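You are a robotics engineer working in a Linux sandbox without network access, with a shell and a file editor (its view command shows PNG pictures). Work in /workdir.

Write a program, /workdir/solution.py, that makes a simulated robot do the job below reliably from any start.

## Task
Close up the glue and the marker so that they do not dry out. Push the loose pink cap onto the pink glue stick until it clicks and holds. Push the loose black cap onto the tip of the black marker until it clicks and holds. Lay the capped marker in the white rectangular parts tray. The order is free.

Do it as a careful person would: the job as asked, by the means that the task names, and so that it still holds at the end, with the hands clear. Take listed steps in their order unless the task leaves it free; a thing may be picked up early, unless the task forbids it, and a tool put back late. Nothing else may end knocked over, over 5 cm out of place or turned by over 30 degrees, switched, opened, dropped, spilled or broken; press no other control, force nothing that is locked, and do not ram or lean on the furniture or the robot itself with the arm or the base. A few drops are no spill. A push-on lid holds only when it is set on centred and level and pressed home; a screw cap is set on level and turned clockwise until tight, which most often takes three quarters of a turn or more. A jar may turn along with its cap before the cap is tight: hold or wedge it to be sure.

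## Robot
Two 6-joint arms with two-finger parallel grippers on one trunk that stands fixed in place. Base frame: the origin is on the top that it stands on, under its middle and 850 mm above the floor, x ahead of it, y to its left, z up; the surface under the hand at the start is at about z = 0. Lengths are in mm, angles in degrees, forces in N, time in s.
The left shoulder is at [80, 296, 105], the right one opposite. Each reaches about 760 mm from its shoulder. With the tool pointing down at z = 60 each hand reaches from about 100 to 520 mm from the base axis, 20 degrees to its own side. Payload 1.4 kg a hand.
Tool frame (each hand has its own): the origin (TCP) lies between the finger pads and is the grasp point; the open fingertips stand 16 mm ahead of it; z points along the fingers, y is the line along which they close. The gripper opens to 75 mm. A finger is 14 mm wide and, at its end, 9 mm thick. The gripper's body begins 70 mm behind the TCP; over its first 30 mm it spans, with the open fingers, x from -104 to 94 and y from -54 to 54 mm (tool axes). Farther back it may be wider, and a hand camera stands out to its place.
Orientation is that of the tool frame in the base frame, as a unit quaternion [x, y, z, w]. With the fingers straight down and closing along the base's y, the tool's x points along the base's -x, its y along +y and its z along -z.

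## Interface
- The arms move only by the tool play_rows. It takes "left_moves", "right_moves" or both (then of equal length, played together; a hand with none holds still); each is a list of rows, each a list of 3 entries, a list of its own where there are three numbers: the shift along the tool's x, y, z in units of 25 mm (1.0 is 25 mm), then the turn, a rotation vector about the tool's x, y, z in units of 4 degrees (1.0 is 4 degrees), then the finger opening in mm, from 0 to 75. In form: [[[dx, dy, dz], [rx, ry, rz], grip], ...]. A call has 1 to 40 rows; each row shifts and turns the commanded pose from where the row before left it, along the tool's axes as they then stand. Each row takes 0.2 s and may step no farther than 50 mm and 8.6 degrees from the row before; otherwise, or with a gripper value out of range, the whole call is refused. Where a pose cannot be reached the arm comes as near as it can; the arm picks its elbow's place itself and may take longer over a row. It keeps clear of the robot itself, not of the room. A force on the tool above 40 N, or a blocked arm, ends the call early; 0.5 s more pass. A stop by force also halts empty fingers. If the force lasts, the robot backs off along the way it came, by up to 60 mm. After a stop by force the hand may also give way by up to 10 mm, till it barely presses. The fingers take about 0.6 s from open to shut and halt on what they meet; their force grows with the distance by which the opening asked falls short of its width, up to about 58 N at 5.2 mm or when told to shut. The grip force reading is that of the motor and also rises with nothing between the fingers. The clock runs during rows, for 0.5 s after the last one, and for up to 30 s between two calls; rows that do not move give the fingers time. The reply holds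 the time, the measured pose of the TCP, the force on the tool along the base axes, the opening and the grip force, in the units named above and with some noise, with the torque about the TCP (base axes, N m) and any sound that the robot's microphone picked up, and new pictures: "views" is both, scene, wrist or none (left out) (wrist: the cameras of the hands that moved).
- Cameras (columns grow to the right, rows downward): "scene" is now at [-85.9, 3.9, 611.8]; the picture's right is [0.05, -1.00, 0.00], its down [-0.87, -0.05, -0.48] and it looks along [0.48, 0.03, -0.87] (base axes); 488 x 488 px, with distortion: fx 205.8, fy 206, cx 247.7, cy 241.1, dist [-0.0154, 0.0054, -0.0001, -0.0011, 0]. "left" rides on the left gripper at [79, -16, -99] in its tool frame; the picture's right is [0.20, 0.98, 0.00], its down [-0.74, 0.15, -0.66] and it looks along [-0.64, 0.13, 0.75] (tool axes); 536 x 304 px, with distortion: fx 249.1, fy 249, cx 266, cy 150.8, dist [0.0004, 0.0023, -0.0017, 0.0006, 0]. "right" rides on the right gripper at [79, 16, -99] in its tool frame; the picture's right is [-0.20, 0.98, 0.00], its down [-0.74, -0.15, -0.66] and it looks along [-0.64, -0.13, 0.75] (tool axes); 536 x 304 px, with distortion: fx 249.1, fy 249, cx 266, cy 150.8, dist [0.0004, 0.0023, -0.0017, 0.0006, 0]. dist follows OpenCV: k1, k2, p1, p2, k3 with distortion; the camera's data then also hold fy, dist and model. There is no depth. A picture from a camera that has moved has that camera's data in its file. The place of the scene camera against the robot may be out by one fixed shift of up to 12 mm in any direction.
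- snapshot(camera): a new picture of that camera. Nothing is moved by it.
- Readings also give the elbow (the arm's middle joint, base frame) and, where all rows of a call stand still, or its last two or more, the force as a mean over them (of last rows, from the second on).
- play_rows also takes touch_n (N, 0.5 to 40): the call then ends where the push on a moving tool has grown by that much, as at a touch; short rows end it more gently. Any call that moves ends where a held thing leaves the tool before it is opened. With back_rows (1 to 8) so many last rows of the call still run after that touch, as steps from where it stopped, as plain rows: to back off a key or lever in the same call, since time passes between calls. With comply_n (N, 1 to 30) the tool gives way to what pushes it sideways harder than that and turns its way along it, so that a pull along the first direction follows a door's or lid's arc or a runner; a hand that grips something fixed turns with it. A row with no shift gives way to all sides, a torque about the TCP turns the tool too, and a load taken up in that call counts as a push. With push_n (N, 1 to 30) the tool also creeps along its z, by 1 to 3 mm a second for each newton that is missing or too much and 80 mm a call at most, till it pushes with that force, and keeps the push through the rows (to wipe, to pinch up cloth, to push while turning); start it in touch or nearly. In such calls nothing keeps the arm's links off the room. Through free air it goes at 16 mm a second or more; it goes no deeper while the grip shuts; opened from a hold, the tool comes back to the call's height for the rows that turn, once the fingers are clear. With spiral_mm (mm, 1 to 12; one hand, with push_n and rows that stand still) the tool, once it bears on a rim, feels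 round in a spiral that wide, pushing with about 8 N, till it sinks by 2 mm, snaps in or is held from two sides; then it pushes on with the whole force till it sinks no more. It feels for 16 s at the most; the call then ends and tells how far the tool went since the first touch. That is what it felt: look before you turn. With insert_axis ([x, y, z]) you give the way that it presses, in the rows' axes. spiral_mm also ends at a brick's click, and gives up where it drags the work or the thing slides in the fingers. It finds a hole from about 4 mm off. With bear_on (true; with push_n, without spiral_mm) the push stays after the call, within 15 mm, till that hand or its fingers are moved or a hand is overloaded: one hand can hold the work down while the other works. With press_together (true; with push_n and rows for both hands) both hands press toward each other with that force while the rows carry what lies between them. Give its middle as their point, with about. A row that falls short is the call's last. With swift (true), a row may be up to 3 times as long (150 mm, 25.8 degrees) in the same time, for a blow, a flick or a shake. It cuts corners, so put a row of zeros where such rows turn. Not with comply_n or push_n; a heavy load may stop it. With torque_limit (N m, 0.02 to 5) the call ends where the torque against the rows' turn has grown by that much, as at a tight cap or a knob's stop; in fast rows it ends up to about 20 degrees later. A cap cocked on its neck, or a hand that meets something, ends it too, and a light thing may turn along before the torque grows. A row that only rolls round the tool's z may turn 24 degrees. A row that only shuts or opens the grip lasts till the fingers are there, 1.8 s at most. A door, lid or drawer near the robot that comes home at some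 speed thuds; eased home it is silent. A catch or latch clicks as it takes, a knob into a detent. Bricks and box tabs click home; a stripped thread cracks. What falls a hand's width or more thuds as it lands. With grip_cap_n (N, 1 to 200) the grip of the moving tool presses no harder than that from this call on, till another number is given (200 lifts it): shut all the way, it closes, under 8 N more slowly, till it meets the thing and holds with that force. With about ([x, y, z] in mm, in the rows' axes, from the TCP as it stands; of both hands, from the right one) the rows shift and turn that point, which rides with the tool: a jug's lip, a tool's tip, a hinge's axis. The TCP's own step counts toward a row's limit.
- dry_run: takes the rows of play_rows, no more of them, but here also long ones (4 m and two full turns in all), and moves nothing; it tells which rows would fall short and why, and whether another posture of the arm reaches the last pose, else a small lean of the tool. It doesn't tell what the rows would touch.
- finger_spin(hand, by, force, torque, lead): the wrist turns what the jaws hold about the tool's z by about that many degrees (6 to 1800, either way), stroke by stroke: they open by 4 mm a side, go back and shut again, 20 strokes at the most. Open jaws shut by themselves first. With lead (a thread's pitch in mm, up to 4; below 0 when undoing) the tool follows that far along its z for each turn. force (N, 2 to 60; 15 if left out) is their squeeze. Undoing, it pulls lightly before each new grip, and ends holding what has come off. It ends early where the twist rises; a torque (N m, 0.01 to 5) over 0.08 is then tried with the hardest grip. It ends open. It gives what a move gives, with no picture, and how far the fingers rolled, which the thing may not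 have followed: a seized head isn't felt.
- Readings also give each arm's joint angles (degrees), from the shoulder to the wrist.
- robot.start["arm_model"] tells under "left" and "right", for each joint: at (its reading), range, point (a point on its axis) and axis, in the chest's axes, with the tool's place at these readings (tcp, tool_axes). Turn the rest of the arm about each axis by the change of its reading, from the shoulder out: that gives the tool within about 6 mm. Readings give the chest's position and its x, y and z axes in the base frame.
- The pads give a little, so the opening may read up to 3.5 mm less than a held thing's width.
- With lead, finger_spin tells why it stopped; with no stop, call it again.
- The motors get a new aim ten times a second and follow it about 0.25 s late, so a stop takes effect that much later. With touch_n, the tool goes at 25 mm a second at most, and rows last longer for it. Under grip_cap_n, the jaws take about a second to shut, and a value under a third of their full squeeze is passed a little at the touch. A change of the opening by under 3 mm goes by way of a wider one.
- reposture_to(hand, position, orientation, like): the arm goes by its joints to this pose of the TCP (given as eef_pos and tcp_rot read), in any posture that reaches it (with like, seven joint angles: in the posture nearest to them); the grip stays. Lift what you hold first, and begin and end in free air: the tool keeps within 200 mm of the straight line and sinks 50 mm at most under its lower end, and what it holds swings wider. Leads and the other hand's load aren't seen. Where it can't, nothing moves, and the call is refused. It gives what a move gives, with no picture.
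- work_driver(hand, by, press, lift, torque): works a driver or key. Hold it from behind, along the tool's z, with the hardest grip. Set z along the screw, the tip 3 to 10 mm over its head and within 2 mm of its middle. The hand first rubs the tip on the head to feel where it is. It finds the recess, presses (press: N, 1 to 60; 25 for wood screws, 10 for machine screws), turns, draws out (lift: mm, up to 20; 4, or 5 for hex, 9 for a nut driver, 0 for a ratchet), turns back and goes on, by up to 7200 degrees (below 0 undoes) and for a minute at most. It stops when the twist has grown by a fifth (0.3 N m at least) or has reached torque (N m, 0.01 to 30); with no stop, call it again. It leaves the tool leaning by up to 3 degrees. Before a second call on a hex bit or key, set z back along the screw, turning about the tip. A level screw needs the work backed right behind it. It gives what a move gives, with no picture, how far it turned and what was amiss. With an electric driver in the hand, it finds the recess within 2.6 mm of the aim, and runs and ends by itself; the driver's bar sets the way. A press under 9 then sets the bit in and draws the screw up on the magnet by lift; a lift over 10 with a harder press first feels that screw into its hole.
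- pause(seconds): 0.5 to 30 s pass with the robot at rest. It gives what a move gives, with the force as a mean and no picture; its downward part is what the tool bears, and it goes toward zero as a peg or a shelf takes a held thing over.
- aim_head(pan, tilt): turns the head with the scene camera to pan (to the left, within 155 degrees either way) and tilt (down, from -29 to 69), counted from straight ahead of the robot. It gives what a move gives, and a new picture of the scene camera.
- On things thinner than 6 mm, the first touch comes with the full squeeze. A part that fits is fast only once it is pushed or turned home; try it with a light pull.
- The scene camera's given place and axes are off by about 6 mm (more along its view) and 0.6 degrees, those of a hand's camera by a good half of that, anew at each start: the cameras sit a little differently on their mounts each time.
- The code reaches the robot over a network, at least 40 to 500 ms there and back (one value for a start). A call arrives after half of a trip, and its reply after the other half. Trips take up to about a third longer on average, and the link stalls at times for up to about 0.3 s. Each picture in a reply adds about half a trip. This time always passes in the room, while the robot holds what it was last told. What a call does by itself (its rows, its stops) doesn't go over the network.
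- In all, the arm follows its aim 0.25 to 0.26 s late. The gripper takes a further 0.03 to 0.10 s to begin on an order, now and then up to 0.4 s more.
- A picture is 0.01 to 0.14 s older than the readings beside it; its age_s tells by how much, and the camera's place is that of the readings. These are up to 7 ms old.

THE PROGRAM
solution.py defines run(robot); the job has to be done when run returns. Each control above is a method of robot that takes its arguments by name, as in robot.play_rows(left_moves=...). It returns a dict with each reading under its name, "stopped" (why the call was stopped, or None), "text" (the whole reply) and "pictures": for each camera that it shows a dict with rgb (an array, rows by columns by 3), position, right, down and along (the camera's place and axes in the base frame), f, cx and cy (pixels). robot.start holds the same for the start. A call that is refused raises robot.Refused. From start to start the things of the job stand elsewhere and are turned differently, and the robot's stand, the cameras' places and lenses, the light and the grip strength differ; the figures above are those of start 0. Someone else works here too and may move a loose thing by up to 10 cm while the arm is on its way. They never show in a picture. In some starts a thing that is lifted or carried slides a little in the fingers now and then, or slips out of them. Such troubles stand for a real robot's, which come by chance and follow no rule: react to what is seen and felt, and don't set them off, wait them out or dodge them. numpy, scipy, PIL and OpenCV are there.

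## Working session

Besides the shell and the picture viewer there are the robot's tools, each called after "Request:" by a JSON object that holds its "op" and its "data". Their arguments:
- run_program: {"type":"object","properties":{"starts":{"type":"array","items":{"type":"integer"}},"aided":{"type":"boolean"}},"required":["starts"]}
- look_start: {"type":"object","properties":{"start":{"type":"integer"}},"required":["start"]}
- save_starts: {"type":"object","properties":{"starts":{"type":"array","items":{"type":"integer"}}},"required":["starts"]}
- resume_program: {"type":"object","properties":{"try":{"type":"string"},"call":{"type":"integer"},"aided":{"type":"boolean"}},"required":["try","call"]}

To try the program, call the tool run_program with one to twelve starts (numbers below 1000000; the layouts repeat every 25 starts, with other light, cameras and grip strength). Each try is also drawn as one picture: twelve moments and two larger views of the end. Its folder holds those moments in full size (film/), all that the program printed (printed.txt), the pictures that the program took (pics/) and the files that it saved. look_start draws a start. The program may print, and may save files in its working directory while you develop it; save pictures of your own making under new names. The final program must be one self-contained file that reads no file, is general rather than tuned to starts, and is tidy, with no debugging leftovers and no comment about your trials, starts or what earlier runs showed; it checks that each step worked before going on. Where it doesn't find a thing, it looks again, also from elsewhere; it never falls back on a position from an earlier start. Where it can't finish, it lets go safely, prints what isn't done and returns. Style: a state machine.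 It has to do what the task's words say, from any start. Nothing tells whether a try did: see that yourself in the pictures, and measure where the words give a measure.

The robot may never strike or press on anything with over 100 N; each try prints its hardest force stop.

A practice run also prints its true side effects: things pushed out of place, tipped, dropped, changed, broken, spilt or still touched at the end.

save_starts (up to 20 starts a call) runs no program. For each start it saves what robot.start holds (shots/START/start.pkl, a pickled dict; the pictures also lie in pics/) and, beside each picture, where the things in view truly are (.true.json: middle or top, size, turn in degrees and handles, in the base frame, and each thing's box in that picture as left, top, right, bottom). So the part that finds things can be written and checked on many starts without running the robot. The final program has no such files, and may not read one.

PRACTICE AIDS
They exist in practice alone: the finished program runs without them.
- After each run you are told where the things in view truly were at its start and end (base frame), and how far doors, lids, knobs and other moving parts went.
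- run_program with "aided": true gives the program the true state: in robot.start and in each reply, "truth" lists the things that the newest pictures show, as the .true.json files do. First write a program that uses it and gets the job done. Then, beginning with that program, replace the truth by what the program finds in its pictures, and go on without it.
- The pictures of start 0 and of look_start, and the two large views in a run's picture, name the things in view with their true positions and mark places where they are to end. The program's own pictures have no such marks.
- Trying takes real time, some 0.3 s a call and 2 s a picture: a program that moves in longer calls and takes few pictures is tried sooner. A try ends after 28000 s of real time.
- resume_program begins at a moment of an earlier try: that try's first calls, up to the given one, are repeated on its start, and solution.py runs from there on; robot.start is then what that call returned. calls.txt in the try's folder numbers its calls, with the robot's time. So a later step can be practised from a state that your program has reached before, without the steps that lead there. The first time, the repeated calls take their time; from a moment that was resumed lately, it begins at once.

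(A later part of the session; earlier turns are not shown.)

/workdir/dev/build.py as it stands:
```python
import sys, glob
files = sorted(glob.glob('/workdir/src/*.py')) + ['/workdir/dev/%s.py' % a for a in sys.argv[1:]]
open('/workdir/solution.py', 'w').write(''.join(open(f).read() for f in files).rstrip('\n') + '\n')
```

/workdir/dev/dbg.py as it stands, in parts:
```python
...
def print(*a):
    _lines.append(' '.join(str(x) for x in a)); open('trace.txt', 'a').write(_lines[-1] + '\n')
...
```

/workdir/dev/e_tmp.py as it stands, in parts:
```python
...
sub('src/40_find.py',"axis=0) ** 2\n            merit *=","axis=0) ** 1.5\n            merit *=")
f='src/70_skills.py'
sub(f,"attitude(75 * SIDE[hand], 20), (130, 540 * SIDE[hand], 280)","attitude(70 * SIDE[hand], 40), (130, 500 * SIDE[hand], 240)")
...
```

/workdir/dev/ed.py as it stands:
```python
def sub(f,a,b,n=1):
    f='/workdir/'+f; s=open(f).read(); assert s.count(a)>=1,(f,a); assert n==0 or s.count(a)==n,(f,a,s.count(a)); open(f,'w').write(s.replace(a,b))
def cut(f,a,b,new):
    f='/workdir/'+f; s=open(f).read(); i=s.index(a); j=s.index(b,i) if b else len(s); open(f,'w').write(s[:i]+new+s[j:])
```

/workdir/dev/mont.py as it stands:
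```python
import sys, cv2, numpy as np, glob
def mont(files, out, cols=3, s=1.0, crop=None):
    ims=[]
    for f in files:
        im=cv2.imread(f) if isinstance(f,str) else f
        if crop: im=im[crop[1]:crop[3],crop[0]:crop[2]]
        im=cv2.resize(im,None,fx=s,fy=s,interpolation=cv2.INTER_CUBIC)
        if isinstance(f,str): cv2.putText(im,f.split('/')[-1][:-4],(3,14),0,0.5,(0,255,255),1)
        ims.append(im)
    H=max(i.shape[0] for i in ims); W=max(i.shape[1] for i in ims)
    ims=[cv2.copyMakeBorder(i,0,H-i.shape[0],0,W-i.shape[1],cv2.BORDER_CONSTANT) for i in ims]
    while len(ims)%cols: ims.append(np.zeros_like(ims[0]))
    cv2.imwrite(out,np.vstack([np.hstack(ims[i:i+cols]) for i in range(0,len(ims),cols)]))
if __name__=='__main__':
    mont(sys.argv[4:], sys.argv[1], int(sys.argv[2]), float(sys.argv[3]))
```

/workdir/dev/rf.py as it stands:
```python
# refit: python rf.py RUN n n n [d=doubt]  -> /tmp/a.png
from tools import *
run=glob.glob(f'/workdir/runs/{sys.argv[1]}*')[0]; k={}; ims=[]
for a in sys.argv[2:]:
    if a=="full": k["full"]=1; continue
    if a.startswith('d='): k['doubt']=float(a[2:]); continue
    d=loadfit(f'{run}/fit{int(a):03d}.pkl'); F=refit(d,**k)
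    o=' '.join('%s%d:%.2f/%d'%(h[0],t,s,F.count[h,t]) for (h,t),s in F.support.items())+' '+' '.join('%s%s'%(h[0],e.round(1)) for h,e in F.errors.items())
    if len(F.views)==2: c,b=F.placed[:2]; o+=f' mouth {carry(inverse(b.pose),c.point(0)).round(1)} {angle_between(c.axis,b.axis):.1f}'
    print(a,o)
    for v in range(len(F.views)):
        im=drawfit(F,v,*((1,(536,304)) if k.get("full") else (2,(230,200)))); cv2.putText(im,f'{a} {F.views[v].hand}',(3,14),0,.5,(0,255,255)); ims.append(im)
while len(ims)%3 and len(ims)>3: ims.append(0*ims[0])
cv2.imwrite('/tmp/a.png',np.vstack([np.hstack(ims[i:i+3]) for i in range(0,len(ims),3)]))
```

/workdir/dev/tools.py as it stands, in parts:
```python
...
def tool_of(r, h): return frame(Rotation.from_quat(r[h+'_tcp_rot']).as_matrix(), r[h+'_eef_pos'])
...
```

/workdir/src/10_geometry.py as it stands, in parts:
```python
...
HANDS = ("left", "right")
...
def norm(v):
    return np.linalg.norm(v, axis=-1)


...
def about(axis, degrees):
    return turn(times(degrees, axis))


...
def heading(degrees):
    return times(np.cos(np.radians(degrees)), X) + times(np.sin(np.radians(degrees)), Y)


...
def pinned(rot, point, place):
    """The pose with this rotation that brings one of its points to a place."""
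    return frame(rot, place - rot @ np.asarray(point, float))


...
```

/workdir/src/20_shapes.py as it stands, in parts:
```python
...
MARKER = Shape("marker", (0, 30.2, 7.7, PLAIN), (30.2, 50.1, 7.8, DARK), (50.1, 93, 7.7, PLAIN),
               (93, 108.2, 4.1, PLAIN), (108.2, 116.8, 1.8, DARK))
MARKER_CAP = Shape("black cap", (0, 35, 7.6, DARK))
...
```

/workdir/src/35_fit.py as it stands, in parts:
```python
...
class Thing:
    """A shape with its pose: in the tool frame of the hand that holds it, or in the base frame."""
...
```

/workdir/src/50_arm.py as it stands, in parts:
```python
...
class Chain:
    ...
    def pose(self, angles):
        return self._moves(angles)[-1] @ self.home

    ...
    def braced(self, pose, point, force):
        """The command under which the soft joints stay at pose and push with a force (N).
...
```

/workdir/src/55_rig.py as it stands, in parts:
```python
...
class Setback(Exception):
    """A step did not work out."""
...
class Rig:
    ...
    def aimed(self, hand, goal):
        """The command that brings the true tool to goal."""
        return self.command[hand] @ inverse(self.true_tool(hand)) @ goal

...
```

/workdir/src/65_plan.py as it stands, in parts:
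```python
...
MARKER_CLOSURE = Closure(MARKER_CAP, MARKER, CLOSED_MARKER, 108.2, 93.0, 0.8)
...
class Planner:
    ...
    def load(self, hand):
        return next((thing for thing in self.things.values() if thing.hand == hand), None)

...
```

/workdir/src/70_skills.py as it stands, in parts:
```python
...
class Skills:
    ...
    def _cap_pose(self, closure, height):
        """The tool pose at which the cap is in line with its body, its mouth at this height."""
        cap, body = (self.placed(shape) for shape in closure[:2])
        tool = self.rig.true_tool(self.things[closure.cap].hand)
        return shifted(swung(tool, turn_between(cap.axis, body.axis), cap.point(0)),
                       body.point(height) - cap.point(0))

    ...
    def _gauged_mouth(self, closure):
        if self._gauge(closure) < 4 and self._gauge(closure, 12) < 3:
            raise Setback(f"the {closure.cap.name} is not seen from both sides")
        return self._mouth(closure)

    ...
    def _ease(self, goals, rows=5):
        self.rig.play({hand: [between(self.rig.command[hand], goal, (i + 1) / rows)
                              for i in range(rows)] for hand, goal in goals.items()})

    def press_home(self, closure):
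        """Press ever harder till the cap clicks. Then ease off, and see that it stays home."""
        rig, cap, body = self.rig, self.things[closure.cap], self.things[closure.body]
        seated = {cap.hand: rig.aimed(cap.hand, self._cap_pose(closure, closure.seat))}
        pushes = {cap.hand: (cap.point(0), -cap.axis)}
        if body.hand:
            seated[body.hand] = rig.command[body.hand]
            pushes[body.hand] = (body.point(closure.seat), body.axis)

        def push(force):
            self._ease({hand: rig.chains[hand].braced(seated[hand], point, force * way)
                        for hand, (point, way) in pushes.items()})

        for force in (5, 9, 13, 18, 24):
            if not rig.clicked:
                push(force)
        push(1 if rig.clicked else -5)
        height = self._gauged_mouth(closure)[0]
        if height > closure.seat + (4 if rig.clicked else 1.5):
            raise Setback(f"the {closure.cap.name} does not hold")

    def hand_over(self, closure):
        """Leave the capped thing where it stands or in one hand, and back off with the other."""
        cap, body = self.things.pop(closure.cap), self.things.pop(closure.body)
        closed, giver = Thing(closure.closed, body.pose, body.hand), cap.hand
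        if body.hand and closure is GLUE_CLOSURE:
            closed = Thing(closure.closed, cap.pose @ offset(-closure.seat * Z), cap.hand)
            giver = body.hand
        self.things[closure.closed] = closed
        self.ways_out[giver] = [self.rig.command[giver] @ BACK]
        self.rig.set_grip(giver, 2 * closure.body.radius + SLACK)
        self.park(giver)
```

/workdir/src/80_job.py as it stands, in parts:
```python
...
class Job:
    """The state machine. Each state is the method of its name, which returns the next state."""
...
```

View /tmp/c.png

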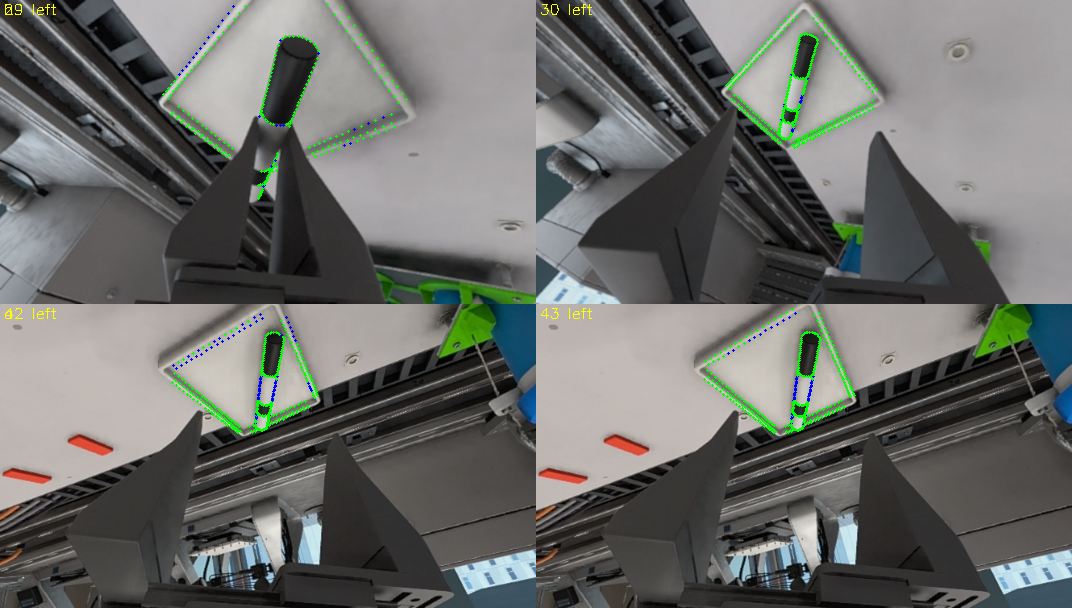

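```bash
cd /workdir/dev; awk '/^MEET/{c++} c==1' ../runs/031_start84/trace.txt | cut -c1-200 | sed "s/\['black cap', 'marker'\]//; s/l\[.*//" | paste -sd' ' | sed 's/  */ /g; s/ fit/\nfit/g' | head -60 | cut -c1-250; grep -n -i "snap\|click" ../runs/031_start84/trace.txt ../runs/031_start84/calls.txt | head
```

```text
MEET plan 0.74 [array([222., 72., 116.]), array([189., -10., 190.])] [39, 97]
fit 10 45 l1:0.82/98 r0:0.94/30 r1:0.65/35 l0:0.00/0
fit 11 45 l1:0.82/98 r0:0.94/30 r1:0.65/35 l0:0.00/0 mouth [167.9 18.2 3.3]
fit 12 20 l1:0.85/103 r0:0.97/31 r1:0.75/60 l0:0.90/19 mouth [136.2 7.3 3.6] SLIDE_ON
fit 13 4 l1:0.82/99 r0:0.91/30 r1:0.75/63 l0:0.80/20 mouth [130.7 1.7 0.8]
fit 14 4 l1:0.79/96 r0:0.91/29 r1:0.74/64 l0:0.68/19 mouth [122.2 2. 5.3]
fit 15 4 l1:0.84/102 r0:0.82/27 r1:0.76/65 l0:0.71/20 mouth [122.9 2.2 4.4]
fit 16 4 l1:0.85/103 r0:0.88/29 r1:0.84/73 l0:0.71/20 mouth [122.4 2.1 4. ]
fit 17 4 l1:0.83/100 r0:0.88/29 r1:0.76/65 l0:0.68/19 mouth [122.4 0.5 2.6] creep 122.1 1.5 creep 120.3 0.9 creep 118.8 0.4 creep 115.5 1.7 creep 113.3 0.8 creep 111.5 1.0
fit 18 4 l1:0.80/81 r0:0.79/26 r1:0.79/58 l0:0.70/21 mouth [112.2 0.8 2.8] creep 110.3 0.3 creep 108.8 0.2 creep 108.6 0.3 creep 108.3 1.0 creep 108.0 1.7
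fit 19 4 l1:0.91/82 r0:0.79/26 r1:0.92/45 l0:0.77/23 mouth [107.9 0.7 5.3] creep 108.1 0.5
fit 20 4 l1:0.95/80 r0:0.63/22 r1:0.85/41 l0:0.82/23
fit 21 ['black cap'] 10 r0:0.12/4 r[-0. -0. 0. -0. 0. -0.] 0.2s
fit 22 ['black cap'] 10 r0:0.83/29 r[-0. 0. 0. -0. 0. 0.] 0.3s
fit 23 ['black cap'] 10 r0:0.85/28 r[ 0. -0. 0. 0. 0. 0.] 0.3s
fit 24 ['black cap'] 10 r0:0.82/27 r[ 0. 0. 0. -0. 0. 0.] 0.3s
fit 25 ['black cap'] 10 r0:0.70/23 r[ 0. 0. -0. -0. -0. -0.] 0.3s
fit 26 ['black cap'] 10 r0:0.63/22 r[ 0. 0. 0. -0. -0. -0.] 0.3s
fit 27 ['black cap'] 10 r0:0.57/26 r[ 0. -0. -0. -0. -0. -0.] 0.4s
fit 28 ['black cap'] 10 r0:0.54/25 r[0. 0. 0. 0. 0. 0.] 0.3s
fit 29 ['black cap'] 10 r0:0.53/25 r[ 0. 0. 0. 0. -0. 0.] 0.4s
fit 30 20 l1:0.89/76 r0:0.57/20 r1:0.86/42 l0:0.92/24 mouth [108.3 0.5 1.9] creep 108.3 0.4
fit 31 4 l1:0.96/81 r0:0.65/24 r1:0.88/42 l0:0.69/22
fit 32 ['black cap'] 10 r0:0.14/5 r[0. 0. 0. 0. 0. 0.] 0.2s
fit 33 ['black cap'] 10 r0:0.89/31 r[ 0. 0. -0. -0. -0. -0.] 0.2s
fit 34 ['black cap'] 10 r0:0.82/27 r[-0. -0. -0. -0. -0. 0.] 0.1s
fit 35 ['black cap'] 10 r0:0.85/28 r[ 0. 0. -0. 0. 0. 0.] 0.2s
fit 36 ['black cap'] 10 r0:0.84/27 r[0. 0. 0. 0. 0. 0.] 0.2s
fit 37 ['black cap'] 10 r0:0.70/23 r[-0. 0. -0. -0. 0. 0.] 0.2s
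fit 38 ['black cap'] 10 r0:0.32/14 r[ 0. 0. -0. 0. -0. -0.] 0.2s
fit 39 ['black cap'] 10 r0:0.47/23 r[ 0. 0. -0. -0. -0. 0.] 0.3s
fit 40 ['black cap'] 10 r0:0.36/17 r[ 0. -0. -0. -0. 0. -0.] 0.3s
fit 41 20 l1:0.98/81 r0:0.82/27 r1:0.81/46 l0:0.82/27 mouth [109.6 1.7 4.6] creep 108.5 0.4
fit 42 4 l1:0.93/77 r0:0.69/24 r1:0.86/42 l0:0.79/22 mouth [107.5 1.3 3.3] creep 103.6 1.9
fit 43 4 l1:0.94/76 r0:0.74/26 r1:0.80/37 l0:0.73/22 mouth [104. 0.3 1.3] creep 102.0 0.4 creep 101.3 1.8 creep 101.1 2.1 creep 100.6 0.4
fit 44 4 l1:0.93/79 r0:0.59/20 r1:0.89/40 l0:0.75/27
fit 45 ['black cap'] 10 r0:0.09/3 r[-0. 0. 0. -0. -0. 0.] 0.2s
fit 46 ['black cap'] 10 r0:0.80/28 r[ 0. -0. -0. 0. 0. 0.] 0.2s
fit 47 ['black cap'] 10 r0:0.79/27 r[ 0. 0. 0. 0. -0. 0.] 0.2s
fit 48 ['black cap'] 10 r0:0.81/26 r[ 0. -0. 0. -0. 0. 0.] 0.3s
fit 49 ['black cap'] 10 r0:0.85/28 r[ 0. 0. -0. 0. 0. 0.] 0.2s
fit 50 ['black cap'] 10 r0:0.85/28 r[ 0. 0. 0. 0. -0. 0.] 0.3s
fit 51 ['black cap'] 10 r0:0.64/25 r[0. 0. 0. 0. 0. 0.] 0.3s
fit 52 ['black cap'] 10 r0:0.58/26 r[ 0. -0. 0. -0. 0. -0.] 0.5s
fit 53 ['black cap'] 10 r0:0.54/25 r[ 0. 0. -0. -0. 0. -0.] 0.5s
fit 54 20 l1:0.93/80 r0:0.62/21 r1:0.89/40 l0:0.70/26 mouth [99.7 0.8 0.5] PRESS press False [[-3.0, -4.9, 7.3], [3.5, 6.3, -5.9]] press False [[-0.8, -5.4, 7.9], [0.0, 7.0, -7.6]] press False [[-0.8, -10.6, 9.9], [0.2, 8.5, -12.7]] press False [[-2.
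fit 55 4 l1:0.83/62 r0:0.85/28 r1:0.90/46 l0:0.73/27 mouth [92.6 0.2 3. ] HAND_OVER HAND_OVER: a move ended early (out of reach) RECOVER SURVEY found scene [('tray', 1.1, [507.0, 129.0, 6.0], [0.0, 0.0, 1.0]), ('pink cap', 1.08, [278.0, -89.0, 18.0],
fit 56 ['tray', 'capped marker'] 30 l1:0.84/94 l0:0.99/153
fit 57 ['tray', 'capped marker'] 7 l1:0.85/95 l0:0.76/111 lower 1.5 1.2 lower 1.8 -1.0
fit 58 ['capped marker', 'tray'] 15 l0:0.76/145 l1:0.92/178 spare 5.1 CHOOSE reach 1.0 [array([213., 112., 146.]), array([320., 62., 164.])] [30] reach 1.0 [array([319., 69., 164.]), array([237., -12., 143.])] [30] plan 1.0 pink cap r s26 PICK
fit 59 ['pink cap'] 30 r0:1.00/76 r[ 5.2 3.2 8.2 -0.1 1. 0.1] 0.3s
fit 60 ['pink cap'] 7 r0:1.00/76 r[ 2.1 2.1 5.3 0.1 1.4 -0.2] 0.1s
fit 61 ['pink cap'] 4 r0:0.93/71 r[1.1 0.9 4.5 0.1 1. 0.2] 0.1s lower 2.6 1.0 lower 2.3 1.8
fit 62 ['pink cap'] 6 r0:0.98/43 r[ 0. -0. 0. -0. 0. 0.] 0.1s CHOOSE
../runs/031_start84/trace.txt:173:  ! 293.2 None ['heard: snap']
../runs/031_start84/calls.txt:2:2 2.3 s snapshot
../runs/031_start84/calls.txt:3:3 2.5 s snapshot
../runs/031_start84/calls.txt:5:5 3.9 s snapshot
../runs/031_start84/calls.txt:6:6 4.1 s snapshot
../runs/031_start84/calls.txt:8:8 6.9 s snapshot
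../runs/031_start84/calls.txt:10:10 22.8 s snapshot
../runs/031_start84/calls.txt:13:13 26.5 s snapshot
../runs/031_start84/calls.txt:15:15 28.2 s snapshot
../runs/031_start84/calls.txt:20:20 33.3 s snapshot
```

```bash
cd /workdir/dev; grep -n -A8 "^PRESS" ../runs/031_start84/trace.txt | head -10| cut -c1-200; cat > /tmp/a.py <<'E'
from tools import *
L=pickle.load(open('/workdir/runs/031_start84/log.pkl','rb'))
for r,c,hs in L:
    if 100<r['time_s']<185:
        a,b=tool_of(r,'left'),tool_of(r,'right'); print(r['time_s'],hs[0][0]+str(len(hs)),norm(a[:3,3]-b[:3,3]).round(1),r['left_wrist_force'],r['right_wrist_force'],r.get('heard',''),r['right_joint angles'] if 'reach' in r['text'] else '', [l[:150] for l in r['text'].split('\n') if 'reach' in l])
E
PYTHONPATH=.:$PYTHONPATH python /tmp/a.py | tail -24; python rf.py 031_start84 54 55
```

```text
107:PRESS
108-  press False [[-3.0, -4.9, 7.3], [3.5, 6.3, -5.9]]
109-  press False [[-0.8, -5.4, 7.9], [0.0, 7.0, -7.6]]
110-  press False [[-0.8, -10.6, 9.9], [0.2, 8.5, -12.7]]
111-  press False [[-2.9, -13.3, 12.9], [-1.4, 12.2, -13.9]]
112-  press False [[-3.1, -12.6, 16.7], [5.0, 13.5, -16.6]]
113-  press False [[2.3, -0.1, -3.2], [-1.8, -0.1, 1.2]]
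114-  fit 55 ['black cap', 'marker'] 4 l1:0.83/62 r0:0.85/28 r1:0.90/46 l0:0.73/27 l[ 3.3  0.9 -1.1 -1.5 -0.4 -0.7] r[-3.3 -0.9  1.1  1.6  0.5  0.8] 2.4s
115-  mouth [92.6  0.2  3. ]
--
117.8 r1 64.3 [-0.2, 0.6, 0.3] [-1.1, -2.4, -1.0]   []
119.7 r1 62.1 [-0.3, -0.6, 0.3] [0.9, -0.9, 0.4]   []
120.5 r1 60.7 [0.0, 0.1, -0.4] [-0.1, -1.5, 0.7]   []
121.3 r1 60.4 [0.1, 0.8, -0.9] [0.6, -1.0, 3.2]   []
122.1 r1 60.1 [0.2, 2.9, 0.1] [-0.4, -2.5, 0.9]   []
122.9 r1 59.8 [-0.4, 1.5, -0.5] [-1.9, 0.6, 2.4]   []
124.8 r1 59.5 [1.6, 2.7, -1.4] [1.2, -6.0, 0.5]   []
131.0 r1 59.3 [0.1, 2.4, -2.3] [-0.4, -5.0, 1.8]   []
137.1 r1 58.9 [0.3, 1.0, -0.6] [-1.6, 2.1, 1.6]   []
139.0 r1 54.9 [-0.2, 0.7, -0.8] [1.3, -2.8, -1.0]   []
141.1 r1 52.8 [0.7, 0.6, -1.4] [1.5, -4.6, -0.6]   []
141.9 r1 52.1 [0.5, 1.4, -0.6] [1.3, -4.4, -0.5]   []
142.8 r1 51.8 [0.8, 1.4, -1.4] [-3.5, 1.4, 3.3]   []
143.6 r1 51.4 [0.7, 1.7, -1.0] [-0.2, -0.5, 2.7]   []
150.7 r2 45.5 [3.5, 6.3, -5.9] [-3.0, -4.9, 7.3]   []
152.3 r2 42.7 [0.0, 7.0, -7.6] [-0.8, -5.4, 7.9]   []
153.9 r2 40.8 [0.2, 8.5, -12.7] [-0.8, -10.6, 9.9]   []
155.6 r2 39.2 [-1.4, 12.2, -13.9] [-2.9, -13.3, 12.9]   []
157.2 r2 36.8 [5.0, 13.5, -16.6] [-3.1, -12.6, 16.7]   []
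158.8 r2 47.2 [-1.8, -0.1, 1.2] [2.3, -0.1, -3.2]   []
161.1 r1 52.4 [-1.4, -0.1, 0.4] [0.3, -1.0, -1.3]   []
162.4 r1 94.8 [-2.0, 0.0, 1.7] [3.0, -0.9, -0.2]  [94.2, -3.7, 0.0, 114.4, 52.9, 152.6, 115.9] ['right hand out of reach, approached as far as the arm can: row 4 (row 4: joint 6 at its end (1 is at the shoulder); short by 19.0 mm and 0.0 degrees)']
168.1 l1 359.6 [2.0, 0.0, -0.1] [0.0, 2.5, 0.1]   []
175.6 r1 710.7 [0.7, 0.1, 0.0] [0.5, 1.1, 0.3]   []
54 l1:0.93/80 r0:0.62/21 r1:0.89/40 l0:0.70/26 l[ 2.4  1.4 -1.6 -1.4 -0.  -0.4] r[-2.4 -1.4  1.6  1.4  0.   0.5] mouth [-0.7  0.3 99.7] 0.5
55 l1:0.83/62 r0:0.85/28 r1:0.90/46 l0:0.73/27 l[ 3.3  0.9 -1.1 -1.5 -0.4 -0.7] r[-3.3 -0.9  1.1  1.6  0.5  0.8] mouth [ 0.1 -0.2 92.6] 3.0
```

View /tmp/a.png

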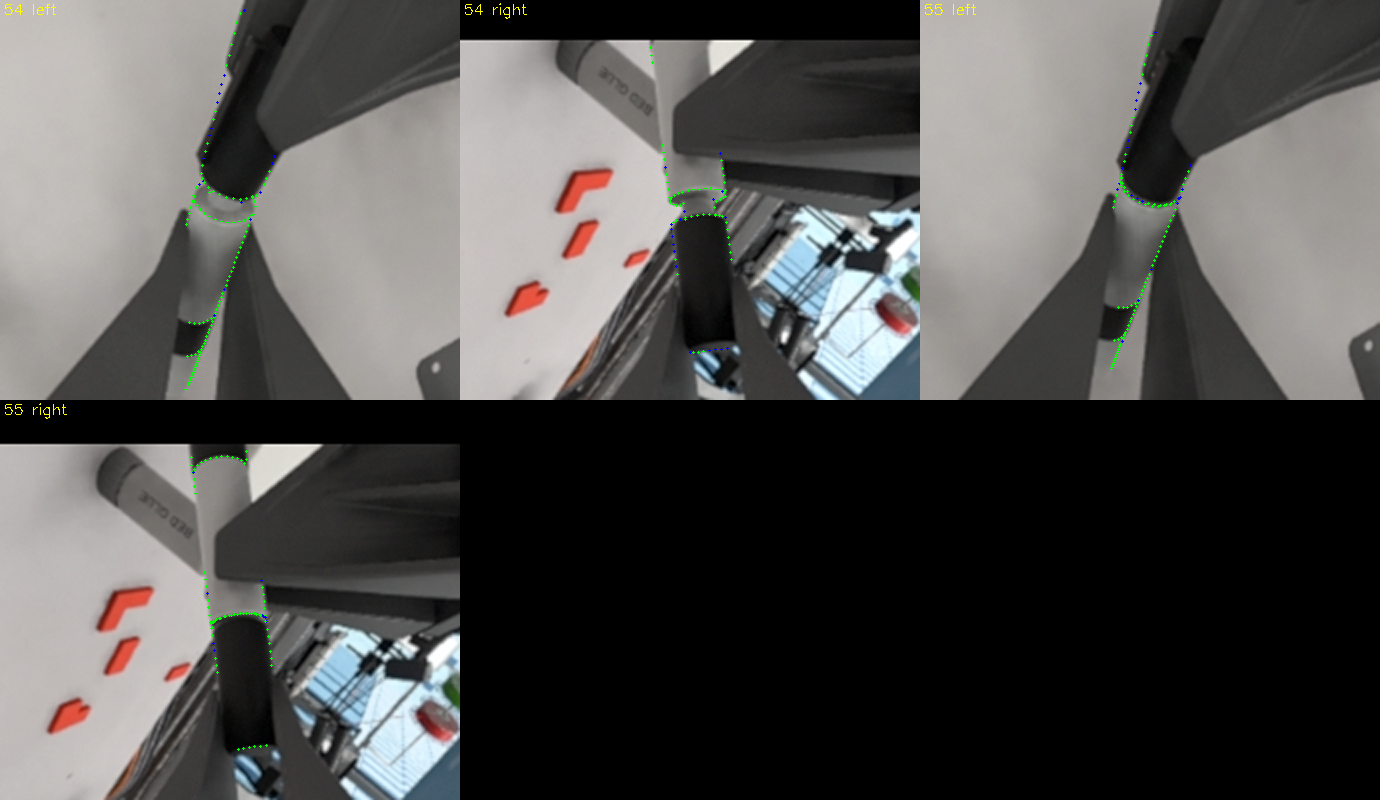

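```bash
cd /workdir/dev; cat > t66.py <<'E'
import glob,pickle,re,numpy as np
tot=0; forces={}
for d in sorted(glob.glob('/workdir/runs/*_start*')):
    if int(d.split('/')[-1][:3])<int(__import__('sys').argv[1]): continue
    try: T=open(d+'/trace.txt').read()
    except Exception: continue
    for m in re.finditer(r'^PRESS\n((?:  .*\n)*)(.*)\n',T,re.M):
        b=m[1]; tot+=1; pr=re.findall(r'press (\w+)',b); kind='bc' if 'black cap' in b else 'pc'
        mouth=re.findall(r'mouth \[(.*?)\]',b); prev=re.findall(r'mouth \[(.*?)\]',T[:m.start()])[-1]
        if 'True' in pr: forces.setdefault(kind,[]).append(pr.index('True') if len(pr)>1 else -1)
        if 'True' not in pr or m[2]!='HAND_OVER': print(d[14:],kind,''.join(p[0] for p in pr),'before',prev,'after',mouth,m[2][:50])
print(tot,{k:np.bincount(np.array(v)+1).tolist() for k,v in forces.items()})
E
python t66.py 18
```

```text
018_start0 bc 591 before 98.   0.3  0.2 after ['92.9  0.1  0.3'] HAND_OVER
018_start0 pc 591 before 67.   0.3  2.  after ['66.8  0.6  3. '] HAND_OVER
018_start4 bc 591 before 97.8  0.2  1.  after ['92.8  0.2  1.1'] HAND_OVER
018_start6 bc 591 before 98.9  0.3  0.7 after ['92.8  0.3  0.4'] HAND_OVER
018_start6 pc 59 before 68.8  0.3  0.9 after ['67.2  0.2  0.4'] HAND_OVER
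018_start8 bc 591 before 96.6  0.2  0.3 after ['92.9  0.1  0.9'] HAND_OVER
018_start8 pc 59 before 69.8  0.3  1.5 after ['67.4  0.1  0.3'] HAND_OVER
023_start10 bc 591123 before 94.9  0.8 11.9 after ['115.9   2.    8.9'] PRESS: the black cap does not hold
023_start10 bc 59 before 92.8  0.3  0.3 after ['92.9  0.1  0.6'] HAND_OVER
023_start11 bc 591 before 94.   1.2  0.8 after ['92.8  0.1  0.6'] HAND_OVER
023_start11 pc 5 before 70.5  0.4  0.8 after ['67.1  0.2  1. '] HAND_OVER
023_start12 bc 591 before 97.3  0.3  0.7 after ['92.8  0.2  0.7'] HAND_OVER
023_start12 pc 59 before 70.7  0.4  0.7 after ['67.1  0.1  0.5'] HAND_OVER
023_start13 bc 59 before 94.8  1.5  7.4 after ['92.7  0.4  4.4'] HAND_OVER
023_start13 pc 59 before 71.8  0.1  1.6 after ['67.2  0.3  0.5'] HAND_OVER
023_start14 bc 591 before 97.5  0.3  1.4 after ['93.   0.1  1.2'] HAND_OVER
023_start14 pc 591 before 69.4  0.6  0.2 after ['67.2  0.1  1. '] HAND_OVER
023_start15 bc 59 before 97.4  0.3  0.5 after ['92.9  0.3  1.1'] HAND_OVER
023_start15 pc 591 before 71.1  0.9  0.5 after ['67.2  0.2  0.3'] HAND_OVER
023_start4 bc 59 before 99.   0.2  0.8 after ['92.7  0.2  0. '] HAND_OVER
023_start4 pc 591 before 66.3  0.5  1.1 after ['67.   0.1  1.1'] HAND_OVER
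023_start9 bc 591 before 92.8  0.3  0.6 after ['100.3   0.5   1.1'] PRESS: the black cap does not hold
023_start9 pc 59 before 71.7  0.5  0.7 after ['67.2  0.1  0.6'] HAND_OVER
024_start10 bc 591 before 93.   0.2  0.4 after ['92.6  0.1  2. '] HAND_OVER
024_start10 pc 591 before 68.5  0.6  0.7 after ['66.5  0.4  1.1'] HAND_OVER
024_start16 bc 591 before 99.6  0.3  0.3 after ['92.8  0.2  1.9'] HAND_OVER
024_start16 pc 59 before 70.5  0.5  1.3 after ['67.   0.1  0.6'] HAND_OVER
024_start17 bc 591 before 95.2  0.9  1.1 after ['92.1  0.7  0.9'] HAND_OVER
024_start17 pc 59 before 66.6  0.4  2.1 after ['67.3  0.4  0.4'] HAND_OVER
024_start18 bc 59 before 97.9  0.3  0.4 after ['92.9  0.1  0.5'] HAND_OVER
024_start18 pc 59 before 68.5  0.5  0.6 after ['67.2  0.1  0.3'] HAND_OVER
024_start19 bc 59 before 97.7  0.2  1.4 after ['92.9  0.1  0.2'] HAND_OVER
024_start19 pc 59 before 70.7  0.3  1.  after ['67.3  0.2  1.4'] HAND_OVER
024_start20 bc 591 before 96.8  0.3  0.7 after ['92.8  0.2  0.7'] HAND_OVER
024_start20 pc 59 before 69.1  0.4  0.2 after ['67.1  0.   0.6'] HAND_OVER
024_start21 bc 591 before 93.1  0.4  1.5 after ['92.8  0.1  1.1'] HAND_OVER
024_start21 pc 591 before 69.   0.8  2.1 after ['66.   0.7  0.6'] HAND_OVER
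024_start9 bc 59 before 97.1  0.3  1.3 after ['92.9  0.1  1.1'] HAND_OVER
025_start22 bc 59 before 97.7  0.2  1.7 after ['92.9  0.2  0.7'] HAND_OVER
025_start23 bc 591 before 93.2  0.2  0.6 after ['92.6  0.4  1. '] HAND_OVER
025_start23 pc 59 before 70.4  0.3  0.7 after ['67.3  0.1  0.6'] HAND_OVER
025_start25 bc 591 before 97.   0.5  0.5 after ['92.9  0.1  0.2'] HAND_OVER
025_start25 pc 59 before 72.5  0.3  0.8 after ['67.2  0.1  0.8'] HAND_OVER
025_start26 bc 591 before 98.5  0.1  1.1 after ['92.7  0.2  0.4'] HAND_OVER
026_start28 bc 59 before 95.6  1.5  4.2 after ['92.9  0.2  1. '] HAND_OVER
026_start28 pc 591 before 70.3  0.5  0.3 after ['67.   0.4  3.4'] HAND_OVER
026_start29 bc 59 before 97.4  0.3  0.3 after ['93.   0.2  1.8'] HAND_OVER
026_start29 pc 59 before 69.8  0.4  1.  after ['67.1  0.1  0.4'] HAND_OVER
026_start30 bc 591 before 93.   0.1  1.1 after ['92.9  0.1  1.6'] HAND_OVER
026_start31 bc 591 before 92.8  0.   0.8 after ['92.9  0.2  0.6'] HAND_OVER
026_start31 pc 59 before 68.4  0.6  0.7 after ['66.9  0.7  0.5'] HAND_OVER
026_start32 bc 59 before 98.1  0.2  2.7 after ['92.6  0.2  1.2'] HAND_OVER
026_start32 pc 591 before 70.6  0.6  1.3 after ['67.   0.2  0.9'] HAND_OVER
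028_start40 pc FF before 96.9  0.2  0.9 after [] PRESS: a move ended early (stopped in row 5 (left 
028_start47 bc FFFFFF before 100.    0.8   2.  after ['92.7  0.2  2.2'] HAND_OVER
030_start58 pc F before 96.5  0.2  0.4 after [] PRESS: a move ended early (stopped in row 4 (left 
031_start84 bc FFFFFF before 99.7  0.8  0.5 after ['92.6  0.2  3. '] HAND_OVER
154 {'bc': [0, 0, 15, 29, 2, 0, 1], 'pc': [0, 16, 25, 7, 2]}
```

```bash
cd /workdir/dev; cat > t67.py <<'E'
import glob,pickle,re,sys,numpy as np
for d in sys.argv[1:]:
    L=pickle.load(open('/workdir/runs/'+d+'/log.pkl','rb')); o=[]; last=None
    for r,c,hs in L:
        t={x['name']:x for x in r.get('truth',[])}
        if 'marker' in t and 'marker cap' in t:
            v=np.linalg.norm(np.subtract(t['marker']['centre'],t['marker cap']['centre']))
            if v<60 and (last is None or abs(v-last)>.05): o.append('%d:%.1f'%(r['time_s'],v)); last=v
        if r.get('heard'): o.append('%d[%s]'%(r['time_s'],r['heard']))
    print(d,' '.join(o))
print(t.keys(), list(t.values())[0])
E
python t67.py 031_start84 028_start47 031_start59 031_start80; python t66.py 27 | head -3 >/dev/null; grep -l "press False" ../runs/02[7-9]*/trace.txt ../runs/03*/trace.txt | while read f; do awk -v f=$f '/^PRESS$/{s=""} /  press/{s=s substr($2,1,1)} /^HAND_OVER$/{if(s ~ /FFFF/) print f, s}' $f; done
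```

```text
031_start84 141:59.8 143:59.1 150:55.9 152:53.9 153:51.6 155:51.9 158:52.6 161:53.0 168:52.5 192:53.2 199:54.1 200:53.5 201:54.5 203:53.5 206:54.1 293[snap]
028_start47 45[thud] 281:59.7 282:59.3 289:56.1 291:54.3 293:53.0 295:52.0 297:52.1 299:52.8 302:54.1 311:55.0 318:54.8 323:54.0 325:54.7 326:53.9 328:55.4 330:54.8 331:54.0 333:54.6 334:54.7 431[snap]
031_start59 25:34.1 38:53.3 68:53.1 69:46.1 146:59.2 147:56.1 150:53.0 151:52.7 153[snap] 154:51.8 156:52.3 168:53.2 174:52.4 178:51.8 178:51.7 179:53.2 181:52.5 182:51.7 183:51.8 184:51.7 184:52.5 187:51.6 270[snap]
031_start80 121:58.3 122:57.4 123:55.2 125:52.9 129[snap] 130:53.2 132:52.2 160:52.6 164:52.4 164:52.0 167:52.5 168:51.5 170:52.5 171:52.4 265[snap]
dict_keys(['glue stick', 'marker', 'piece tray', 'cup pallet', 'lid stopper', 'coffee spoon', 'cup lid', 'cup', 'stepped puzzle piece', 'glue cap', 'puzzle tile', 'marker cap']) {'name': 'glue stick', 'centre': [182.0, -40.0, 44.0], 'size': [25.0, 25.0, 88.0], 'yaw': -88.0, 'tilt': 0, 'foot_top_z': [0.0, 88.0]}
../runs/028_start47/trace.txt FFFFFF
../runs/031_start75/trace.txt FFFFFT
../runs/031_start84/trace.txt FFFFFF
```

```bash
cd /workdir/dev; cat > /tmp/e.py <<'E'
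from ed import *
cut('src/70_skills.py','    def press_home(self, closure):','    def hand_over(self, closure):','''    def press_home(self, closure):
        """Press ever harder, then rock the cap too, till it clicks. See that it stays home."""
        rig, cap, body = self.rig, self.things[closure.cap], self.things[closure.body]
        seated = {cap.hand: rig.aimed(cap.hand, self._cap_pose(closure, closure.seat))}
        pushes = {cap.hand: (cap.point(0), -cap.axis)}
        if body.hand:
            seated[body.hand] = rig.command[body.hand]
            pushes[body.hand] = (body.point(closure.seat), body.axis)

        def push(force, tilt=0.0, side=0.0):
            rot = about(cap.pose[:3, :3] @ heading(side), tilt)
            poses = {**seated, cap.hand: seated[cap.hand] @ pinned(rot, cap.point(0), cap.point(0))}
            self._ease({hand: rig.chains[hand].braced(poses[hand], point, force * way)
                        for hand, (point, way) in pushes.items()})

        rocking = itertools.product([16], (2.5, 5.0), range(0, 360, 90))
        for pressing in [(5,), (9,), (13,), (18,), (24,), *rocking]:
            if not rig.clicked:
                push(*pressing)
        push(1)
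        if self._gauged_mouth(closure)[0] > closure.seat + 4 or not rig.clicked:
            raise Setback(f"the {closure.cap.name} does not click and hold")

''')
E
PYTHONPATH=.:$PYTHONPATH python /tmp/e.py; python build.py dbg; awk 'length>100' ../src/*.py
```

```text
(no output)
```

Request:
{"op": "run_program", "data": {"starts": [84,75], "aided": true}}

```text
start 84: the program ran to its end; ended at 328 s after 255 calls; force stops 0; side effects: none; picture: runs/032_start84/film.png
truly, at the start (base frame, mm): glue stick middle [320.0, 62.0, 44.0], turned -97.0 degrees; marker middle [290.0, 179.0, 8.0], turned 0.0 degrees; piece tray top [506.0, 122.0, 4.0], turned 168.0 degrees; coffee spoon middle [445.0, 393.0, 93.0], turned -111.0 degrees; marker cap middle [320.0, 241.0, 18.0], turned -90.0 degrees; suction tool middle [525.0, -308.0, 60.0], turned -152.0 degrees; cup lid middle [457.0, 440.0, 120.0], turned -100.0 degrees; lid stopper middle [438.0, 448.0, 132.0], turned to 0.0 degrees (shut 0.0, open 80.0); cup middle [452.0, 432.0, 76.0], turned -100.0 degrees; cup pallet middle [250.0, -305.0, 25.0], turned -90.0 degrees; lid stopper middle [555.0, 429.0, 132.0], turned to 0.0 degrees (shut 0.0, open 80.0); cup lid middle [570.0, 443.0, 120.0], turned -54.0 degrees; stepped puzzle piece middle [411.0, -112.0, 3.0], turned -174.0 degrees; cup middle [573.0, 434.0, 76.0], turned -54.0 degrees; puzzle tray middle [506.0, 122.0, 6.0], turned 168.0 degrees; cup pallet middle [510.0, 494.0, 26.0], turned -90.0 degrees
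truly, at the end (base frame, mm): glue stick middle [320.0, 63.0, 44.0], turned -97.0 degrees; marker middle [516.0, 125.0, 12.0], turned 107.0 degrees; piece tray top [506.0, 126.0, 4.0], turned 170.0 degrees; cup pallet middle [250.0, -305.0, 25.0], turned -90.0 degrees; coffee spoon middle [445.0, 393.0, 93.0], turned -111.0 degrees; lid stopper middle [438.0, 448.0, 132.0], turned to 0.0 degrees (shut 0.0, open 80.0); cup lid middle [457.0, 440.0, 120.0], turned -100.0 degrees; cup middle [452.0, 432.0, 76.0], turned -100.0 degrees; glue cap middle [320.0, 63.0, 85.0], turned -49.0 degrees; cup lid middle [451.0, 544.0, 120.0], turned 141.0 degrees; suction tool middle [525.0, -308.0, 60.0], turned -152.0 degrees; stepped puzzle piece middle [411.0, -112.0, 3.0], turned -174.0 degrees; lid stopper middle [555.0, 429.0, 132.0], turned to 0.0 degrees (shut 0.0, open 80.0); marker cap middle [466.0, 111.0, 13.0], turned -73.0 degrees; cup pallet middle [510.0, 494.0, 26.0], turned -90.0 degrees; cup lid middle [570.0, 443.0, 120.0], turned -54.0 degrees
truly, parts that move: lid stopper turns from 0 (shut) to 80 (open) degrees: 0 at the start, 0 to 0 on the way, 0 at the end; lid stopper turns from 0 (shut) to 80 (open) degrees: 0 at the start, 0 to 0 on the way, 0 at the end; lid stopper turns from 0 (shut) to 80 (open) degrees: 0 at the start, 0 to 0 on the way, 0 at the end; lid stopper turns from 0 (shut) to 80 (open) degrees: 0 at the start, 0 to 0 on the way, 0 at the end
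end DONE t327

start 75: the program ran to its end; ended at 303 s after 180 calls; force stops 0; side effects: none; picture: runs/032_start75/film.png
truly, at the start (base frame, mm): glue stick middle [336.0, 17.0, 44.0], turned -61.0 degrees; marker middle [290.0, 129.0, 8.0], turned 0.0 degrees; piece tray top [470.0, 57.0, 6.0], turned 178.0 degrees; coffee spoon middle [445.0, 343.0, 93.0], turned -111.0 degrees; marker cap middle [320.0, 191.0, 18.0], turned -90.0 degrees; suction tool middle [525.0, -358.0, 60.0], turned -152.0 degrees; cup lid middle [457.0, 390.0, 120.0], turned -100.0 degrees; stepped puzzle piece middle [411.0, -162.0, 3.0], turned -174.0 degrees; lid stopper middle [438.0, 398.0, 132.0], turned to 0.0 degrees (shut 0.0, open 80.0); cup pallet middle [250.0, -355.0, 25.0], turned -90.0 degrees; cup middle [452.0, 382.0, 76.0], turned -100.0 degrees; puzzle tray middle [470.0, 57.0, 8.0], turned 178.0 degrees; puzzle tile middle [435.0, -109.0, 3.0], turned -84.0 degrees; glue cap middle [270.0, -140.0, 19.0], turned -90.0 degrees; lid stopper middle [555.0, 379.0, 132.0], turned to 0.0 degrees (shut 0.0, open 80.0); coffee spoon middle [596.0, 352.0, 93.0], turned -67.0 degrees
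truly, at the end (base frame, mm): glue stick middle [336.0, 16.0, 44.0], turned -61.0 degrees; marker middle [470.0, 42.0, 13.0], turned -124.0 degrees; piece tray top [470.0, 57.0, 6.0], turned 178.0 degrees; cup pallet middle [250.0, -355.0, 25.0], turned -90.0 degrees; coffee spoon middle [445.0, 343.0, 93.0], turned -111.0 degrees; lid stopper middle [438.0, 398.0, 132.0], turned to 0.0 degrees (shut 0.0, open 80.0); cup lid middle [457.0, 390.0, 120.0], turned -100.0 degrees; cup middle [452.0, 382.0, 76.0], turned -100.0 degrees; cup lid middle [451.0, 494.0, 120.0], turned 141.0 degrees; lid stopper middle [460.0, 513.0, 132.0], turned to 0.0 degrees (shut 0.0, open 80.0); cup middle [446.0, 502.0, 76.0], turned 141.0 degrees; stepped puzzle piece middle [411.0, -162.0, 3.0], turned -174.0 degrees; suction tool middle [525.0, -358.0, 60.0], turned -152.0 degrees; lid stopper middle [555.0, 379.0, 132.0], turned to 0.0 degrees (shut 0.0, open 80.0); glue cap middle [336.0, 16.0, 85.0], turned -37.0 degrees; cup pallet middle [510.0, 444.0, 26.0], turned -90.0 degrees
truly, parts that move: lid stopper turns from 0 (shut) to 80 (open) degrees: 0 at the start, 0 to 0 on the way, 0 at the end; lid stopper turns from 0 (shut) to 80 (open) degrees: 0 at the start, 0 to 0 on the way, 0 at the end; lid stopper turns from 0 (shut) to 80 (open) degrees: 0 at the start, 0 to 0 on the way, 0 at the end; lid stopper turns from 0 (shut) to 80 (open) degrees: 0 at the start, 0 to 0 on the way, 0 at the end
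PICK: the marker is not where it was expected | end DONE t302
```

```bash
cd /workdir/dev; for s in 84 75; do python tr.py 032 $s | cut -c1-260; grep -A18 "^PRESS" ../runs/032_start$s/trace.txt | grep "press\|mouth" | cut -c1-90 | head -16 | paste -sd' '; done; python t67.py 032_start84 032_start75 | head -2; grep -n "" ../runs/031_start84/calls.txt | sed -n '95,125p' | cut -d: -f2 | paste -sd'|'
```

```text
PREPARE <s pc0.97(278,-89) bc0.88(324,249) mk0.77(290,183 ax-0.0,1.0) gs0.74(322,66)> | plan 0.91 mk l s98 | plan 0.94 bc r s36
PICK #3 | plan 0.95 bc r s36
PICK | short 4.9 #9
MEET | plan 0.89 [([246.,215.,95.]),([151.,163.,130.])] [40,96] #13 SLIDE_ON #36 PRESS | ! 196.7 [snap] #37
LAY | plan 0.94 [493. 128. 25.] | spare 4.9 #40 | plan 1.0 pc r s26
PICK #44
MEET | plan 1.0 [([214.,65.,144.]),([321.,62.,161.])] [30] #45 SLIDE_ON #51 PRESS | ! 310.4 [snap] #52 RECOVER <s CG0.96(326,68) CM0.63(518,135 ax-1.0,-0.3)> | end DONE t327
  press False [[-4.6, -2.8, 1.9], [4.5, 1.3, -1.8]]   press False [[-6.2, -5.3, 4.3], [7.4, 2.5, -3.1]]   press True [[-8.3, -3.5, 5.0], [10.4, 5.3, -4.4]]   press True [[-1.6, -2.8, -0.8], [1.0, 1.9, -1.5]]   mouth [92.9  0.2  0.7]   press False [[-2.2, -3.0, 6.7]]   press True [[-2.1, -3.7, 9.1]]   press True [[-0.3, -0.7, 3.9]]   mouth [67.1  0.4  0.7]

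PREPARE <s bc1.00(324,203) pc1.00(271,-135) mk0.78(287,136 ax0.0,1.0) gs0.67(336,24)> | plan 0.9 mk l s99 | plan 1.0 bc r s30
PICK | !! mk is not where it was expected #6 RECOVER <s mk0.79(278,214 ax-0.2,1.0)> | plan 0.48 mk l s103 | plan 0.99 bc r s30
PICK #10 | plan 1.0 bc r s30
PICK #21
MEET | plan 0.39 [([281.,216.,94.]),([197.,171.,144.])] [29,103] #23 SLIDE_ON #29 PRESS | ! 169.0 [snap] #30
LAY | plan 0.94 [456. 70. 25.] | spare -1.0 #33 | plan 1.0 pc r s27
PICK #37
MEET | plan 1.0 [([232.,53.,138.]),([335.,21.,160.])] [30] #38 SLIDE_ON #43 PRESS | ! 286.1 [snap] #44 RECOVER <s CG0.91(340,24) CM0.85(474,52 ax-0.8,0.5)> | end DONE t302
  press False [[-3.8, -7.2, 0.7], [0.1, 1.8, -3.1]]   press False [[-5.5, -7.7, 1.2], [8.9, 1.8, -2.7]]   press True [[-8.0, -0.2, 6.0], [6.5, 3.6, -6.4]]   press True [[-0.7, 1.0, 0.4], [5.9, 1.2, 1.0]]   mouth [92.8  0.1  0.8]   press False [[-1.0, 0.1, 1.5]]   press False [[-1.1, 0.2, 6.4]]   press True [[-1.2, -3.0, 7.2]]   press True [[0.8, -0.6, -1.9]]   mouth [67.3  0.1  0.4]
032_start84 190:58.0 190:54.4 193:53.6 195:53.3 196:51.6 196[snap] 200:52.0 218:51.4 220:51.7 221:52.6 224:51.7 225:51.9 310[snap]
032_start75 26:45.1 39:44.5 160:59.1 162:56.1 165:53.3 169:51.9 169[snap] 170:52.4 174:52.0 184:52.8 191:51.6 195:52.2 197:51.9 198:52.7 199:52.2 200:52.7 202:51.9 286[snap]
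95 125.1 s snapshot|96 131.0 s play_rows|97 131.1 s snapshot|98 131.2 s snapshot|99 137.1 s play_rows|100 137.1 s snapshot|101 137.3 s snapshot|102 139.0 s play_rows|103 139.1 s snapshot|104 139.2 s snapshot|105 141.1 s play_rows|106 141.9 s play_rows|107 142.8 s play_rows|108 143.6 s play_rows|109 143.7 s snapshot|110 143.9 s snapshot|111 150.7 s play_rows|112 152.3 s play_rows|113 153.9 s play_rows|114 155.6 s play_rows|115 157.2 s play_rows|116 158.8 s play_rows|117 158.9 s snapshot|118 159.1 s snapshot|119 161.1 s play_rows|120 162.4 s play_rows|121 168.1 s play_rows|122 175.6 s play_rows|123 175.7 s snapshot|124 192.6 s play_rows|125 192.7 s snapshot
```

```bash
cd /workdir/dev; cat > mkres.py <<'E'
# python mkres.py RUN_startS fitN time  -> dev/res.py: carry on at PRESS
import sys,pickle,base64
d,n,t=sys.argv[1],int(sys.argv[2]),float(sys.argv[3]); k=int(d.split('start')[1])
F=pickle.load(open(f'/workdir/runs/{d}/fit{n:03d}.pkl','rb')); L=pickle.load(open(f'/workdir/runs/{d}/log.pkl','rb'))
s=pickle.load(open(f'/workdir/shots/{k%25}/start.pkl','rb'))
r,c,_=[e for e in L if e[0]['time_s']<=t][-1]
S=dict(model=s['arm_model'],chest=s['chest position'],mounts={v['hand']:v['mount'].tolist() for v in F['views']},things=[(a,p.tolist(),h) for a,p,h in F['out']],errors={h:e.tolist() for h,e in F['out_errors'].items()},command={h:p.tolist() for h,p in c.items()},reply={a:b for a,b in r.items() if a!='truth'})
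open('/workdir/dev/res.py','w').write('''
S = %r
def run(robot):
    class R:
        start = {**S['reply'], 'arm_model': S['model'], 'chest position': S['chest']}
        Refused = robot.Refused; play_rows = staticmethod(robot.play_rows); snapshot = staticmethod(robot.snapshot)
    job = Job(R); k = job.skills; rig = k.rig
    SH = {s.name: s for s in (MARKER, MARKER_CAP)}
    for a, p, h in S['things']: k.things[SH[a]] = Thing(SH[a], np.array(p), h)
    for h in HANDS:
        rig.mounts[h] = np.array(S['mounts'][h]); rig.errors[h] = np.array(S['errors'][h]); rig.command[h] = np.array(S['command'][h]); rig.grip[h] = 0
    try: k.press_home(MARKER_CLOSURE)
    except Setback as e: print(e)
    builtins.print(' | '.join(l.strip()[:70] for l in _lines))
''' % S)
E
python mkres.py 031_start84 54 144; python build.py dbg res; grep -n "play_rows\|snapshot" ../runs/028_start47/calls.txt | awk '$2>278 && $2<292' | cut -d: -f2 | paste -sd'|'; grep -B3 "^PRESS" ../runs/028_start47/trace.txt | head -4 | cut -c1-60
```

```text
150 278.3 s play_rows|151 279.3 s play_rows|152 280.4 s play_rows|153 281.5 s play_rows|154 282.6 s play_rows|155 282.9 s snapshot|156 283.4 s snapshot|157 289.8 s play_rows|158 291.6 s play_rows
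  fit 58 ['black cap', 'marker'] 4 l1:0.94/76 r0:0.83/25 r1:
  fit 59 ['black cap', 'marker'] 20 l1:0.94/75 r0:0.83/25 r1
  mouth [100.    0.8   2. ]
PRESS
```

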